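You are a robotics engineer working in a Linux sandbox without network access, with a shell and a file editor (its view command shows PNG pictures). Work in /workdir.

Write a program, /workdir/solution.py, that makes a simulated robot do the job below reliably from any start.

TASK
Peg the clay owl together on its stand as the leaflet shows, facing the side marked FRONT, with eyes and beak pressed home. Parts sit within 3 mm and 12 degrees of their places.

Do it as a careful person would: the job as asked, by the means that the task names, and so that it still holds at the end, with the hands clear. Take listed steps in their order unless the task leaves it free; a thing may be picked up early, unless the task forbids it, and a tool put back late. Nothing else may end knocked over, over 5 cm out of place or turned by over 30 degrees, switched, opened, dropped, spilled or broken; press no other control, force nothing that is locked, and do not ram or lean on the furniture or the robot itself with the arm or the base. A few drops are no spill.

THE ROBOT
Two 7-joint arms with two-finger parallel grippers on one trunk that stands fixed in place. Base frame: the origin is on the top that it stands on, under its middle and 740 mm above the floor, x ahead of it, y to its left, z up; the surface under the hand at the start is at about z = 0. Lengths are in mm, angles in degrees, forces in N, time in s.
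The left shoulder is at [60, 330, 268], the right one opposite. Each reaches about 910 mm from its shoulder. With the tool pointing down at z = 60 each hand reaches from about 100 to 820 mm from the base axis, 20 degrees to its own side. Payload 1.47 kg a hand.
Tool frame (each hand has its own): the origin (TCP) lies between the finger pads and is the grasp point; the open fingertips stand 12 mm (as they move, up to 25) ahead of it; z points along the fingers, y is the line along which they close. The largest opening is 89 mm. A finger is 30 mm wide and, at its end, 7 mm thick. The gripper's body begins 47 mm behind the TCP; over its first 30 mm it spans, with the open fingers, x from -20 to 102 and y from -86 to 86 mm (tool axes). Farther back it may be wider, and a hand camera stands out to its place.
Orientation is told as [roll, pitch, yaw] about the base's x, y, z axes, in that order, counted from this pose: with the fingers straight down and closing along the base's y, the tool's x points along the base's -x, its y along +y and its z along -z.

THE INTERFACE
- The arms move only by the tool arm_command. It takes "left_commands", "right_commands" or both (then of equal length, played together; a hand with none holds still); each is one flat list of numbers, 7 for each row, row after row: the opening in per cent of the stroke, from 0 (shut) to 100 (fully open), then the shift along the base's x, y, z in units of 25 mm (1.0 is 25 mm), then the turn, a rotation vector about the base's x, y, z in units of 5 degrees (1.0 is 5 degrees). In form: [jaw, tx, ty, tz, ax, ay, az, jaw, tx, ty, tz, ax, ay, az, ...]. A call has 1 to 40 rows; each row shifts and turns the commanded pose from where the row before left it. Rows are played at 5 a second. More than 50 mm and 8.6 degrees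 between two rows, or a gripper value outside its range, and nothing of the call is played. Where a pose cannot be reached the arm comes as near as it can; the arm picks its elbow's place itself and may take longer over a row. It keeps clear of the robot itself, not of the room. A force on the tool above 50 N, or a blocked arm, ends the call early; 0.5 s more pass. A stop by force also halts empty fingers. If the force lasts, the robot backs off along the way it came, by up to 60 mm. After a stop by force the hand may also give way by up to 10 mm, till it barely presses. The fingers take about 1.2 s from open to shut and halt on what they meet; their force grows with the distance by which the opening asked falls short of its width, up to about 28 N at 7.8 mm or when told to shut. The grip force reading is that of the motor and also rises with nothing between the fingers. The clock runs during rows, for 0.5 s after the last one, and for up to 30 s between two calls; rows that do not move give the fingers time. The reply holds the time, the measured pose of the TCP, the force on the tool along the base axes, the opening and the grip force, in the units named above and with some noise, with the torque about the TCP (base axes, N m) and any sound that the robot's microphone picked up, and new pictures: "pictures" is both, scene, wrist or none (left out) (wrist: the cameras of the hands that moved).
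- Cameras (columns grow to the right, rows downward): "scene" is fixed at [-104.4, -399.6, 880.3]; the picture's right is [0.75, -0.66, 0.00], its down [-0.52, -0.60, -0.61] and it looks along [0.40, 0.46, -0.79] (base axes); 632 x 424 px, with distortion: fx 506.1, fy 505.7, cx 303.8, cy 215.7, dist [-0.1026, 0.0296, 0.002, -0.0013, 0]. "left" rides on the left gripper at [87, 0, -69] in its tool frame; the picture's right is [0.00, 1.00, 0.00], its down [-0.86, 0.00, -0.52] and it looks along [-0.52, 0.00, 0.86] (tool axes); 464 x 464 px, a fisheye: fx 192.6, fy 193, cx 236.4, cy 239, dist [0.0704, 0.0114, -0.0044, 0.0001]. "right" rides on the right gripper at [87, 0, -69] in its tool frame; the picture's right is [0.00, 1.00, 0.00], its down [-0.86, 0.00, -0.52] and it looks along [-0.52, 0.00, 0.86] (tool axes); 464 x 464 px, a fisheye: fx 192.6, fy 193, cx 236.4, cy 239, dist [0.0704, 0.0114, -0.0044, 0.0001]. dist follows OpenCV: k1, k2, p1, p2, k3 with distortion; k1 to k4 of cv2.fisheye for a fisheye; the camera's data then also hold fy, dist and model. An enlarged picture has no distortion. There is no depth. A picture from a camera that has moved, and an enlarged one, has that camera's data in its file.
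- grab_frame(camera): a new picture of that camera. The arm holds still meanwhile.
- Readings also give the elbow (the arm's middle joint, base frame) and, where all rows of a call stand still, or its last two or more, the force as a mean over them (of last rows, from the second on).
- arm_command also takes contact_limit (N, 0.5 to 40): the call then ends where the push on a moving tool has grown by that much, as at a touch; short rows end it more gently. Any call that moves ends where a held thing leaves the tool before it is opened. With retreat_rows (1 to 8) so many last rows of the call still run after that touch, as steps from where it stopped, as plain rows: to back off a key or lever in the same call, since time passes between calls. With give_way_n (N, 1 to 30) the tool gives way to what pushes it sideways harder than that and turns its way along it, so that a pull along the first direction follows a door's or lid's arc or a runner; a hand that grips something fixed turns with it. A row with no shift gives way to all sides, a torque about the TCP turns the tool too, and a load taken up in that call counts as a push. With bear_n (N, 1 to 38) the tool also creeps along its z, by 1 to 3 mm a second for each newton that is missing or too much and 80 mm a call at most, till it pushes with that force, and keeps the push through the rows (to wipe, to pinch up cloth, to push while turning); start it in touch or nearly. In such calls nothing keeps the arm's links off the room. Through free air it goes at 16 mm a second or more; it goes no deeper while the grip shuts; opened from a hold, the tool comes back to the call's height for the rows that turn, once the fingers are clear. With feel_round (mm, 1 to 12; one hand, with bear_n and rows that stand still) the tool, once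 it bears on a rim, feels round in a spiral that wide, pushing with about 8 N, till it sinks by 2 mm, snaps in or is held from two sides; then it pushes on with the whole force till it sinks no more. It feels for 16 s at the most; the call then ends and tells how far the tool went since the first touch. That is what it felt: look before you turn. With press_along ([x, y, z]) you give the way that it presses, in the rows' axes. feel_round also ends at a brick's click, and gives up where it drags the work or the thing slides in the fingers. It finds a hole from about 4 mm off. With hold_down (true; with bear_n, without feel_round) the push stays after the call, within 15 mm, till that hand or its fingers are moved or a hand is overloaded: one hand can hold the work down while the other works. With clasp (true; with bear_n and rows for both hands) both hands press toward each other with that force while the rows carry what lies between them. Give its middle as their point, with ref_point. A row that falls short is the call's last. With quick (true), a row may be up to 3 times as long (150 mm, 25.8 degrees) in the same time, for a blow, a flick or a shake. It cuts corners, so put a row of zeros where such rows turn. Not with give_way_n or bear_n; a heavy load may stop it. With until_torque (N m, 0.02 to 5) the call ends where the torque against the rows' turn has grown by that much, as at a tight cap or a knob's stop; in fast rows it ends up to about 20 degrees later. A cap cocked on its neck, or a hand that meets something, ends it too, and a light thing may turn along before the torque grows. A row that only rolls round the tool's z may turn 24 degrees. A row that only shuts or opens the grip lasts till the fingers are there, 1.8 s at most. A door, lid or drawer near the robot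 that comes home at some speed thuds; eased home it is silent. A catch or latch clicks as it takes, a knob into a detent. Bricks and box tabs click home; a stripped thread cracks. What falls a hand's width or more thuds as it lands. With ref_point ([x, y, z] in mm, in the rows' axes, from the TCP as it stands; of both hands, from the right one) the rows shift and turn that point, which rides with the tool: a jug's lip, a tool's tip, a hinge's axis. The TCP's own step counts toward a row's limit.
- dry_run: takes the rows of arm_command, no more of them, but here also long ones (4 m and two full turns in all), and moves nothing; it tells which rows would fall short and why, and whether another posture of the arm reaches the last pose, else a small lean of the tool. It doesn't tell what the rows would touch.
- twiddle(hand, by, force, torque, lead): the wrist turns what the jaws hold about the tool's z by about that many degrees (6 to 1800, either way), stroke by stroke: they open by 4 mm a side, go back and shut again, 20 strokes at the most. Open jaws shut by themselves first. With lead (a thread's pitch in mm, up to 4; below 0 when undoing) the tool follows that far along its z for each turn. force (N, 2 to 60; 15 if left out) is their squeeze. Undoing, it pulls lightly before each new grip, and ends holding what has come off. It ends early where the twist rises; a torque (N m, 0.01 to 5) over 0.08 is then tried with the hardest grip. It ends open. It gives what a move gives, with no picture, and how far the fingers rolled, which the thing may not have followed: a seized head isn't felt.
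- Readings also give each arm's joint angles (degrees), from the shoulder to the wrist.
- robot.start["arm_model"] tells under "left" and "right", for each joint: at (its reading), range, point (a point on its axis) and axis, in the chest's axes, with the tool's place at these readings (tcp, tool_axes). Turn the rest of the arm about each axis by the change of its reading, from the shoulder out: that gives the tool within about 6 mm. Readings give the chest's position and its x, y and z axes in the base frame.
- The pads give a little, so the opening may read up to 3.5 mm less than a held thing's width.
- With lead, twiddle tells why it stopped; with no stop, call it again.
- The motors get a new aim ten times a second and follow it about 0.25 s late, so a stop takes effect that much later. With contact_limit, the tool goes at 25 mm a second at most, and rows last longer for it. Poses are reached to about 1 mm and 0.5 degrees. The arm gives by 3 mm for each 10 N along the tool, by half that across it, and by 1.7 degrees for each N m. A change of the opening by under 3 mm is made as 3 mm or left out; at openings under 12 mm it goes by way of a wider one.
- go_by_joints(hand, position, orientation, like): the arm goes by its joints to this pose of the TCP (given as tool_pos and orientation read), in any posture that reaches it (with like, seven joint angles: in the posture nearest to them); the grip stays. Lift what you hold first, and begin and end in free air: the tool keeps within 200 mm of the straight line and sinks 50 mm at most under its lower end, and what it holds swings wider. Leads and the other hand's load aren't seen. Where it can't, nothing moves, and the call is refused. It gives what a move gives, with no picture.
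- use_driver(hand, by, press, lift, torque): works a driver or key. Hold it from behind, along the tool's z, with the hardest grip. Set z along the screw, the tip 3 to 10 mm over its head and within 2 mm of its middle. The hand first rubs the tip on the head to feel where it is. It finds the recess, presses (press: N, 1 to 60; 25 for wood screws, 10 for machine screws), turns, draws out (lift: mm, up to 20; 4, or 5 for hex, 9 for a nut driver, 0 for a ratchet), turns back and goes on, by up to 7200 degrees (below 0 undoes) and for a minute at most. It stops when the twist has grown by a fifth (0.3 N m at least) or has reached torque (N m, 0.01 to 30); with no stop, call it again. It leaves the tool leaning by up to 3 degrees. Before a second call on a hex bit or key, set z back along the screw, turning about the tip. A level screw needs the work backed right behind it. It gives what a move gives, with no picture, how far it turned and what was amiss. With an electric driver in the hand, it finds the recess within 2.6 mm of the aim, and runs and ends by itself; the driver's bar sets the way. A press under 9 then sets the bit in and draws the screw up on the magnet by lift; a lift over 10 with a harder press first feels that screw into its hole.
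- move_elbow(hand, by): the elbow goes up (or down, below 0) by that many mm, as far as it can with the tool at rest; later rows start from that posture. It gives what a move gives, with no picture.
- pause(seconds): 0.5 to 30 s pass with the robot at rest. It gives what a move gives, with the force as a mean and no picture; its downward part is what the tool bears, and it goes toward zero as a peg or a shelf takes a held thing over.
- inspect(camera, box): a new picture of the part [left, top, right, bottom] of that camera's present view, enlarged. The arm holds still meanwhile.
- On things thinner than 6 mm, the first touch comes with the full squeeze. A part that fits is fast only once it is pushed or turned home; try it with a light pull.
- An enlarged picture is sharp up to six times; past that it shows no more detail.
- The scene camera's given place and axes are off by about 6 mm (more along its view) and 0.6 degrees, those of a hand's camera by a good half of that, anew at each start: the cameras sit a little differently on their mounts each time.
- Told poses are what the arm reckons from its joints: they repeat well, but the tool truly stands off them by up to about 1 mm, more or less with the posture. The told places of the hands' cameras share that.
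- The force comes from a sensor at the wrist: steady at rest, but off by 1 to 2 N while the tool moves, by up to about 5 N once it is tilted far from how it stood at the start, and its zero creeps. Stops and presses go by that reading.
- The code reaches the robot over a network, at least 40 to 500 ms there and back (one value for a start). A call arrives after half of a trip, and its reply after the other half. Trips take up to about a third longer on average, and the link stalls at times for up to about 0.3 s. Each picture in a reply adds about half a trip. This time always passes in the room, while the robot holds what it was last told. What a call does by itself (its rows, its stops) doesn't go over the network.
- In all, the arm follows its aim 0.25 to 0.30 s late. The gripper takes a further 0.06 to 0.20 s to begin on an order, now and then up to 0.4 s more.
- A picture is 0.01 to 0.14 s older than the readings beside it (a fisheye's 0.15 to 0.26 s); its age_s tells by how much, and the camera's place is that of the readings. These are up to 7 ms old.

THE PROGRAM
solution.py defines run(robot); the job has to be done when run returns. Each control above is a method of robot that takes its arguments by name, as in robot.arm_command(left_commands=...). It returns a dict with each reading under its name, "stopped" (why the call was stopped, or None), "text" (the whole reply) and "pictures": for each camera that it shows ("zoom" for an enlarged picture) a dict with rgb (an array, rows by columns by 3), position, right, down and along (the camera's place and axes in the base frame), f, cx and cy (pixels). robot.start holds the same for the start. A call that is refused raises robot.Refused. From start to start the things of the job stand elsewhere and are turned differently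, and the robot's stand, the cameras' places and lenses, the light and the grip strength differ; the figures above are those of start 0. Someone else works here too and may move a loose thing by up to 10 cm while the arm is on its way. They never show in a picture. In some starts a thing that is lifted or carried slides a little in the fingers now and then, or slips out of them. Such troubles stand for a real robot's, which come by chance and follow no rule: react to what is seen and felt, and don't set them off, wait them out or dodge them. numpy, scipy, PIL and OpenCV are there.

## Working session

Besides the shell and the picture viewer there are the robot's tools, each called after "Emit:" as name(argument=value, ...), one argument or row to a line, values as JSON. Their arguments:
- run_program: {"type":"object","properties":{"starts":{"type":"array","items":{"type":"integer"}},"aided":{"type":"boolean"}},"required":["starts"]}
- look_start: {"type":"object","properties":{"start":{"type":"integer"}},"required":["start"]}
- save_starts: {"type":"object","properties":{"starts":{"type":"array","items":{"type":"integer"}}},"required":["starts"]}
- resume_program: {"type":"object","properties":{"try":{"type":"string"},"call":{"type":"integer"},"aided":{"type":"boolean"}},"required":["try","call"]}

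Start 0 reads:
clock: 0.0
left_tool_pos: [351.4, 172.8, 326.1]
left_orientation: [0.0, 0.0, 0.0]
left_force: [0.0, 0.0, 0.0]
left_wrist_torque: [0.0, 0.0, 0.0]
left_width: 88.8
left_grasp_force: 0.1
left_joint angles: [62.1, -32.7, -25.2, 127.4, -13.4, 83.0, -137.8]
left_elbow: [24.0, 445.0, 539.9]
right_tool_pos: [368.3, -133.8, 378.7]
right_orientation: [0.0, 0.0, 0.0]
right_force: [0.0, 0.0, 0.0]
right_wrist_torque: [0.0, 0.0, 0.0]
right_width: 88.8
right_grasp_force: 0.1
right_joint angles: [58.2, -22.6, -19.8, 112.9, -7.5, 88.5, -140.0]
right_elbow: [40.2, -395.9, 558.0]
chest position: [0.1, -0.0, 268.1]
chest axes: [[1.0, -0.0002, 0.0], [0.0002, 1.0, 0.0], [0.0, 0.0, 1.0]]
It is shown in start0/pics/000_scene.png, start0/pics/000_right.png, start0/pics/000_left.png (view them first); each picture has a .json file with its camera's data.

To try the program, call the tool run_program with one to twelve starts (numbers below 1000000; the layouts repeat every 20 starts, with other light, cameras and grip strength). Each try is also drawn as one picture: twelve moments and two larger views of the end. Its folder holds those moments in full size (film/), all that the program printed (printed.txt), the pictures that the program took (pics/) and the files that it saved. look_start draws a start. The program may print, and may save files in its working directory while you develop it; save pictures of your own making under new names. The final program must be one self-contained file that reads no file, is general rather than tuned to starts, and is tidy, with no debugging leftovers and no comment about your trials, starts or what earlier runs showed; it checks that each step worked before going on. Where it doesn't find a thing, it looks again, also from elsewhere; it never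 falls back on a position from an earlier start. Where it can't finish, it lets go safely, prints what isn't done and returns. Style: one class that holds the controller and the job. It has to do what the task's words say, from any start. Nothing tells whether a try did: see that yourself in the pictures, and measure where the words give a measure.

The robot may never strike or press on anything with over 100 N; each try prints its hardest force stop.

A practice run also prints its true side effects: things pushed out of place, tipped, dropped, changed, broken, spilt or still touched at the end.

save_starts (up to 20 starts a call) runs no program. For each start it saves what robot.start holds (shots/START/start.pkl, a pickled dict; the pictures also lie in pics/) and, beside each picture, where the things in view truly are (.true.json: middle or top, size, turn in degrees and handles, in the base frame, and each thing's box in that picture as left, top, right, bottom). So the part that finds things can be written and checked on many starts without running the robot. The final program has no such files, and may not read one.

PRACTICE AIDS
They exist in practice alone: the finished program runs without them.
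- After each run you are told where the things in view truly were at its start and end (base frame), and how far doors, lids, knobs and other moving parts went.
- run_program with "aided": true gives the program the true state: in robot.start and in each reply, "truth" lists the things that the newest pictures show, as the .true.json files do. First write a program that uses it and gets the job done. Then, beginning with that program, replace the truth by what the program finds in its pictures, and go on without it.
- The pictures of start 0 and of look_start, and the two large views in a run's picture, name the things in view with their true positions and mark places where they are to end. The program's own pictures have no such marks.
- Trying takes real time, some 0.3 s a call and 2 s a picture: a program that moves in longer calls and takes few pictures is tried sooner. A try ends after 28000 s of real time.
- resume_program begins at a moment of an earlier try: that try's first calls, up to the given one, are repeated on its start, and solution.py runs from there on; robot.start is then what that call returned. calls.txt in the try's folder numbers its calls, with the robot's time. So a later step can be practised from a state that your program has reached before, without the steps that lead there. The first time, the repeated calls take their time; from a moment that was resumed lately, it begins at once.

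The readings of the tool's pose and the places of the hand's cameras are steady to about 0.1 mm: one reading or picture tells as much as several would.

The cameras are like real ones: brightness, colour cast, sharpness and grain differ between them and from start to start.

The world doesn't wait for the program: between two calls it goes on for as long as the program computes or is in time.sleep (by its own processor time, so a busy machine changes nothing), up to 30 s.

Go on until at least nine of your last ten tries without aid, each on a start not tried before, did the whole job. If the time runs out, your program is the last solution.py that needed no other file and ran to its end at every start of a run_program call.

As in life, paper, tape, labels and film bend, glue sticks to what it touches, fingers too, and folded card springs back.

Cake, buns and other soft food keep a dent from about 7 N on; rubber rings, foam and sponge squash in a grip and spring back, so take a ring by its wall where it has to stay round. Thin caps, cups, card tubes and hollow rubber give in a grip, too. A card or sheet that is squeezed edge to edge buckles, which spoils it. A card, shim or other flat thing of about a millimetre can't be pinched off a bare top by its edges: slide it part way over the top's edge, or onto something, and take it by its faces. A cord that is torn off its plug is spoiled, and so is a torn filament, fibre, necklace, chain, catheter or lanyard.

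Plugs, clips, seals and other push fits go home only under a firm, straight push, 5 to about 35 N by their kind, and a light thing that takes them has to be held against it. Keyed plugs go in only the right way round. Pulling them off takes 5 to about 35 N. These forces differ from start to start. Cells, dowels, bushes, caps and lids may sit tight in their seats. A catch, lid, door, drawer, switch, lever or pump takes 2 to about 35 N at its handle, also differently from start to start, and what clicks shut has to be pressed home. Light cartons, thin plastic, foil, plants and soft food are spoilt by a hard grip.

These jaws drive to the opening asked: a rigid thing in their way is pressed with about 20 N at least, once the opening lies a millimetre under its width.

```bash
cd /workdir; ls -laR . | head -60; cat start0/pics/*.json; nproc; python3 -c "import cv2, scipy, numpy; print(cv2.__version__, scipy.__version__, numpy.__version__)"
```

```text
.:
total 16
drwxr-xr-x  4 agent agent 4096 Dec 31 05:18 .
drwxr-xr-x 22 root  root  4096 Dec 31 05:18 ..
drwxr-xr-x  2 agent agent 4096 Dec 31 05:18 pics
drwxr-xr-x  3 agent agent 4096 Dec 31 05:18 start0

./pics:
total 8
drwxr-xr-x 2 agent agent 4096 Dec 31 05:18 .
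drwxr-xr-x 4 agent agent 4096 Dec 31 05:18 ..

./start0:
total 12
drwxr-xr-x 3 agent agent 4096 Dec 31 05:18 .
drwxr-xr-x 4 agent agent 4096 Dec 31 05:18 ..
drwxr-xr-x 2 agent agent 4096 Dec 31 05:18 pics

./start0/pics:
total 968
drwxr-xr-x 2 agent agent   4096 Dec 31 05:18 .
drwxr-xr-x 3 agent agent   4096 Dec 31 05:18 ..
-rw-r--r-- 1 agent agent    269 Jan  1  1970 000_left.json
-rw-r--r-- 1 agent agent 277139 Jan  1  1970 000_left.png
-rw-r--r-- 1 agent agent    270 Jan  1  1970 000_right.json
-rw-r--r-- 1 agent agent 313811 Jan  1  1970 000_right.png
-rw-r--r-- 1 agent agent    274 Jan  1  1970 000_scene.json
-rw-r--r-- 1 agent agent 375870 Jan  1  1970 000_scene.png
{"position": [265.5, 172.5, 395.2], "right": [-0.0011, 1.0, -0.0004], "down": [0.8563, 0.0011, 0.5163], "along": [0.5163, 0.0003, -0.8563], "f": 192.6, "cx": 236.4, "cy": 239.0, "fy": 193.0, "dist": [0.0704, 0.0114, -0.0044, 0.0001], "model": "fisheye", "age_s": 0.165}{"position": [281.0, -133.0, 448.0], "right": [-0.0006, 1.0, -0.0001], "down": [0.8563, 0.0005, 0.5166], "along": [0.5166, 0.0002, -0.8563], "f": 192.6, "cx": 236.4, "cy": 239.0, "fy": 193.0, "dist": [0.0704, 0.0114, -0.0044, 0.0001], "model": "fisheye", "age_s": 0.178}{"position": [-104.4, -399.6, 880.3], "right": [0.7526, -0.6584, 0.0], "down": [-0.5209, -0.5954, -0.6117], "along": [0.4027, 0.4604, -0.7911], "f": 506.1, "cx": 303.8, "cy": 215.7, "fy": 505.7, "dist": [-0.1026, 0.0296, 0.002, -0.0013, 0], "model": "radial", "age_s": 0.02}2
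4.12.0 1.16.1 2.3.5
```

View /workdir/start0/pics/000_scene.png

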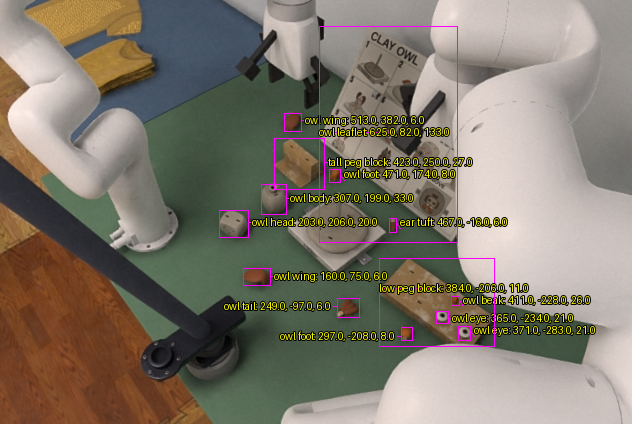

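View /workdir/start0/pics/000_right.png

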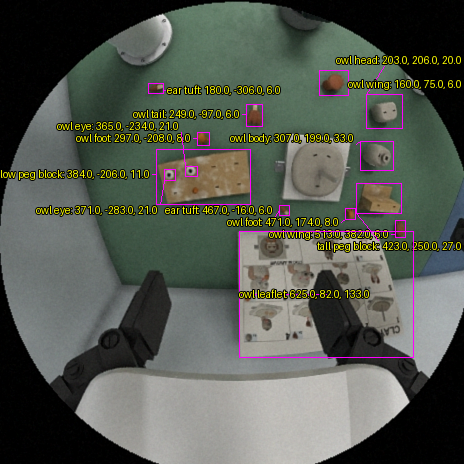

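View /workdir/start0/pics/000_left.png

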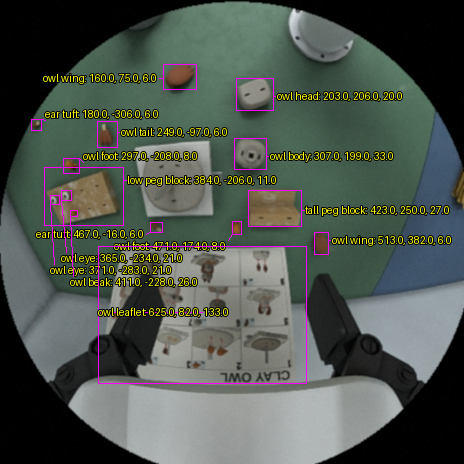

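Emit:
save_starts(
  starts=[0,1,2,3,4,5,6,7,8,9,10,11,12,13,14,15,16,17,18,19],
)

```text
shots/0: start.pkl, pics/000_scene.true.json, pics/000_right.true.json, pics/000_left.true.json
shots/1: start.pkl, pics/000_scene.true.json, pics/000_right.true.json, pics/000_left.true.json
shots/2: start.pkl, pics/000_scene.true.json, pics/000_right.true.json, pics/000_left.true.json
shots/3: start.pkl, pics/000_scene.true.json, pics/000_right.true.json, pics/000_left.true.json
shots/4: start.pkl, pics/000_scene.true.json, pics/000_right.true.json, pics/000_left.true.json
shots/5: start.pkl, pics/000_scene.true.json, pics/000_right.true.json, pics/000_left.true.json
shots/6: start.pkl, pics/000_scene.true.json, pics/000_right.true.json, pics/000_left.true.json
shots/7: start.pkl, pics/000_scene.true.json, pics/000_right.true.json, pics/000_left.true.json
shots/8: start.pkl, pics/000_scene.true.json, pics/000_right.true.json, pics/000_left.true.json
shots/9: start.pkl, pics/000_scene.true.json, pics/000_right.true.json, pics/000_left.true.json
shots/10: start.pkl, pics/000_scene.true.json, pics/000_right.true.json, pics/000_left.true.json
shots/11: start.pkl, pics/000_scene.true.json, pics/000_right.true.json, pics/000_left.true.json
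shots/12: start.pkl, pics/000_scene.true.json, pics/000_right.true.json, pics/000_left.true.json
shots/13: start.pkl, pics/000_scene.true.json, pics/000_right.true.json, pics/000_left.true.json
shots/14: start.pkl, pics/000_scene.true.json, pics/000_right.true.json, pics/000_left.true.json
shots/15: start.pkl, pics/000_scene.true.json, pics/000_right.true.json, pics/000_left.true.json
shots/16: start.pkl, pics/000_scene.true.json, pics/000_right.true.json, pics/000_left.true.json
shots/17: start.pkl, pics/000_scene.true.json, pics/000_right.true.json, pics/000_left.true.json
shots/18: start.pkl, pics/000_scene.true.json, pics/000_right.true.json, pics/000_left.true.json
shots/19: start.pkl, pics/000_scene.true.json, pics/000_right.true.json, pics/000_left.true.json
```

```bash
cd /workdir; ls -R shots | head -40; ls pics | head; cat shots/0/*scene*.true.json shots/0/pics/*scene*.true.json
```

```text
shots:
0
1
10
11
12
13
14
15
16
17
18
19
2
3
4
5
6
7
8
9

shots/0:
pics
start.pkl

shots/0/pics:
000_left.json
000_left.png
000_left.true.json
000_right.json
000_right.png
000_right.true.json
000_scene.json
000_scene.png
000_scene.true.json

shots/1:
pics
start.pkl
{"time_s": 0.0, "things": [{"name": "owl body", "centre": [307.0, 199.0, 33.0], "size": [54.0, 50.0, 66.0], "yaw": 78.0, "tilt": 0, "foot_top_z": [0.0, 66.0], "box": [261, 184, 286, 214]}, {"name": "owl head", "centre": [203.0, 206.0, 20.0], "size": [56.0, 40.0, 43.0], "yaw": -68.0, "tilt": 90, "foot_top_z": [0.0, 40.0], "box": [219, 210, 248, 237]}, {"name": "ear tuft", "centre": [467.0, -16.0, 6.0], "size": [16.0, 12.0, 33.0], "yaw": -44.0, "tilt": 95, "foot_top_z": [-4.0, 16.0], "box": [389, 218, 396, 232]}, {"name": "owl foot", "centre": [471.0, 174.0, 8.0], "size": [20.0, 29.0, 25.0], "yaw": -81.0, "tilt":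 39, "foot_top_z": [-10.0, 27.0], "box": [329, 169, 340, 182]}, {"name": "owl wing", "centre": [513.0, 382.0, 6.0], "size": [28.0, 35.0, 56.0], "yaw": -160.0, "tilt": 65, "foot_top_z": [-18.0, 30.0], "box": [284, 113, 301, 131]}, {"name": "ear tuft", "centre": [180.0, -306.0, 6.0], "size": [16.0, 12.0, 33.0], "yaw": 5.0, "tilt": 95, "foot_top_z": [-2.0, 14.0]}, {"name": "owl foot", "centre": [297.0, -208.0, 8.0], "size": [20.0, 29.0, 25.0], "yaw": 119.0, "tilt": 39, "foot_top_z": [-10.0, 27.0], "box": [401, 327, 412, 340]}, {"name": "owl wing", "centre": [160.0, 75.0, 6.0], "size": [28.0, 35.0, 56.0], "yaw": 119.0, "tilt": 65, "foot_top_z": [-18.0, 30.0], "box": [243, 268, 270, 285]}, {"name": "owl tail", "centre": [249.0, -97.0, 6.0], "size": [33.0, 12.0, 44.0], "yaw": 86.0, "tilt": 92, "foot_top_z": [-1.0, 13.0], "box": [337, 298, 359, 317]}, {"name": "owl eye", "centre": [365.0, -234.0, 21.0], "size": [21.0, 21.0, 22.0], "yaw": -83.0, "tilt": 0, "foot_top_z": [10.0, 33.0], "box": [436, 311, 448, 323]}, {"name": "owl eye", "centre": [371.0, -283.0, 21.0], "size": [21.0, 21.0, 22.0], "yaw": -83.0, "tilt": 0, "foot_top_z": [10.0, 33.0], "box": [458, 326, 470, 340]}, {"name": "owl beak", "centre": [411.0, -228.0, 26.0], "size": [14.0, 14.0, 31.0], "yaw": -83.0, "tilt": 0, "foot_top_z": [10.0, 41.0], "box": [451, 296, 459, 305]}, {"name": "tall peg block", "centre": [423.0, 250.0, 27.0], "size": [100.0, 75.0, 54.0], "yaw": -90.0, "tilt": 0, "foot_top_z": [0.0, 54.0], "box": [274, 138, 324, 189]}, {"name": "owl leaflet", "centre": [625.0, 82.0, 133.0], "size": [420.0, 193.0, 265.0], "yaw": -90.0, "tilt": 0, "foot_top_z": [0.0, 265.0], "box": [319, 26, 457, 242]}, {"name": "low peg block", "centre": [384.0, -206.0, 11.0], "size": [200.0, 95.0, 22.0], "yaw": -83.0, "tilt": 0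, "foot_top_z": [0.0, 22.0], "box": [379, 258, 494, 346]}]}cat: 'shots/0/*scene*.true.json': No such file or directory
```

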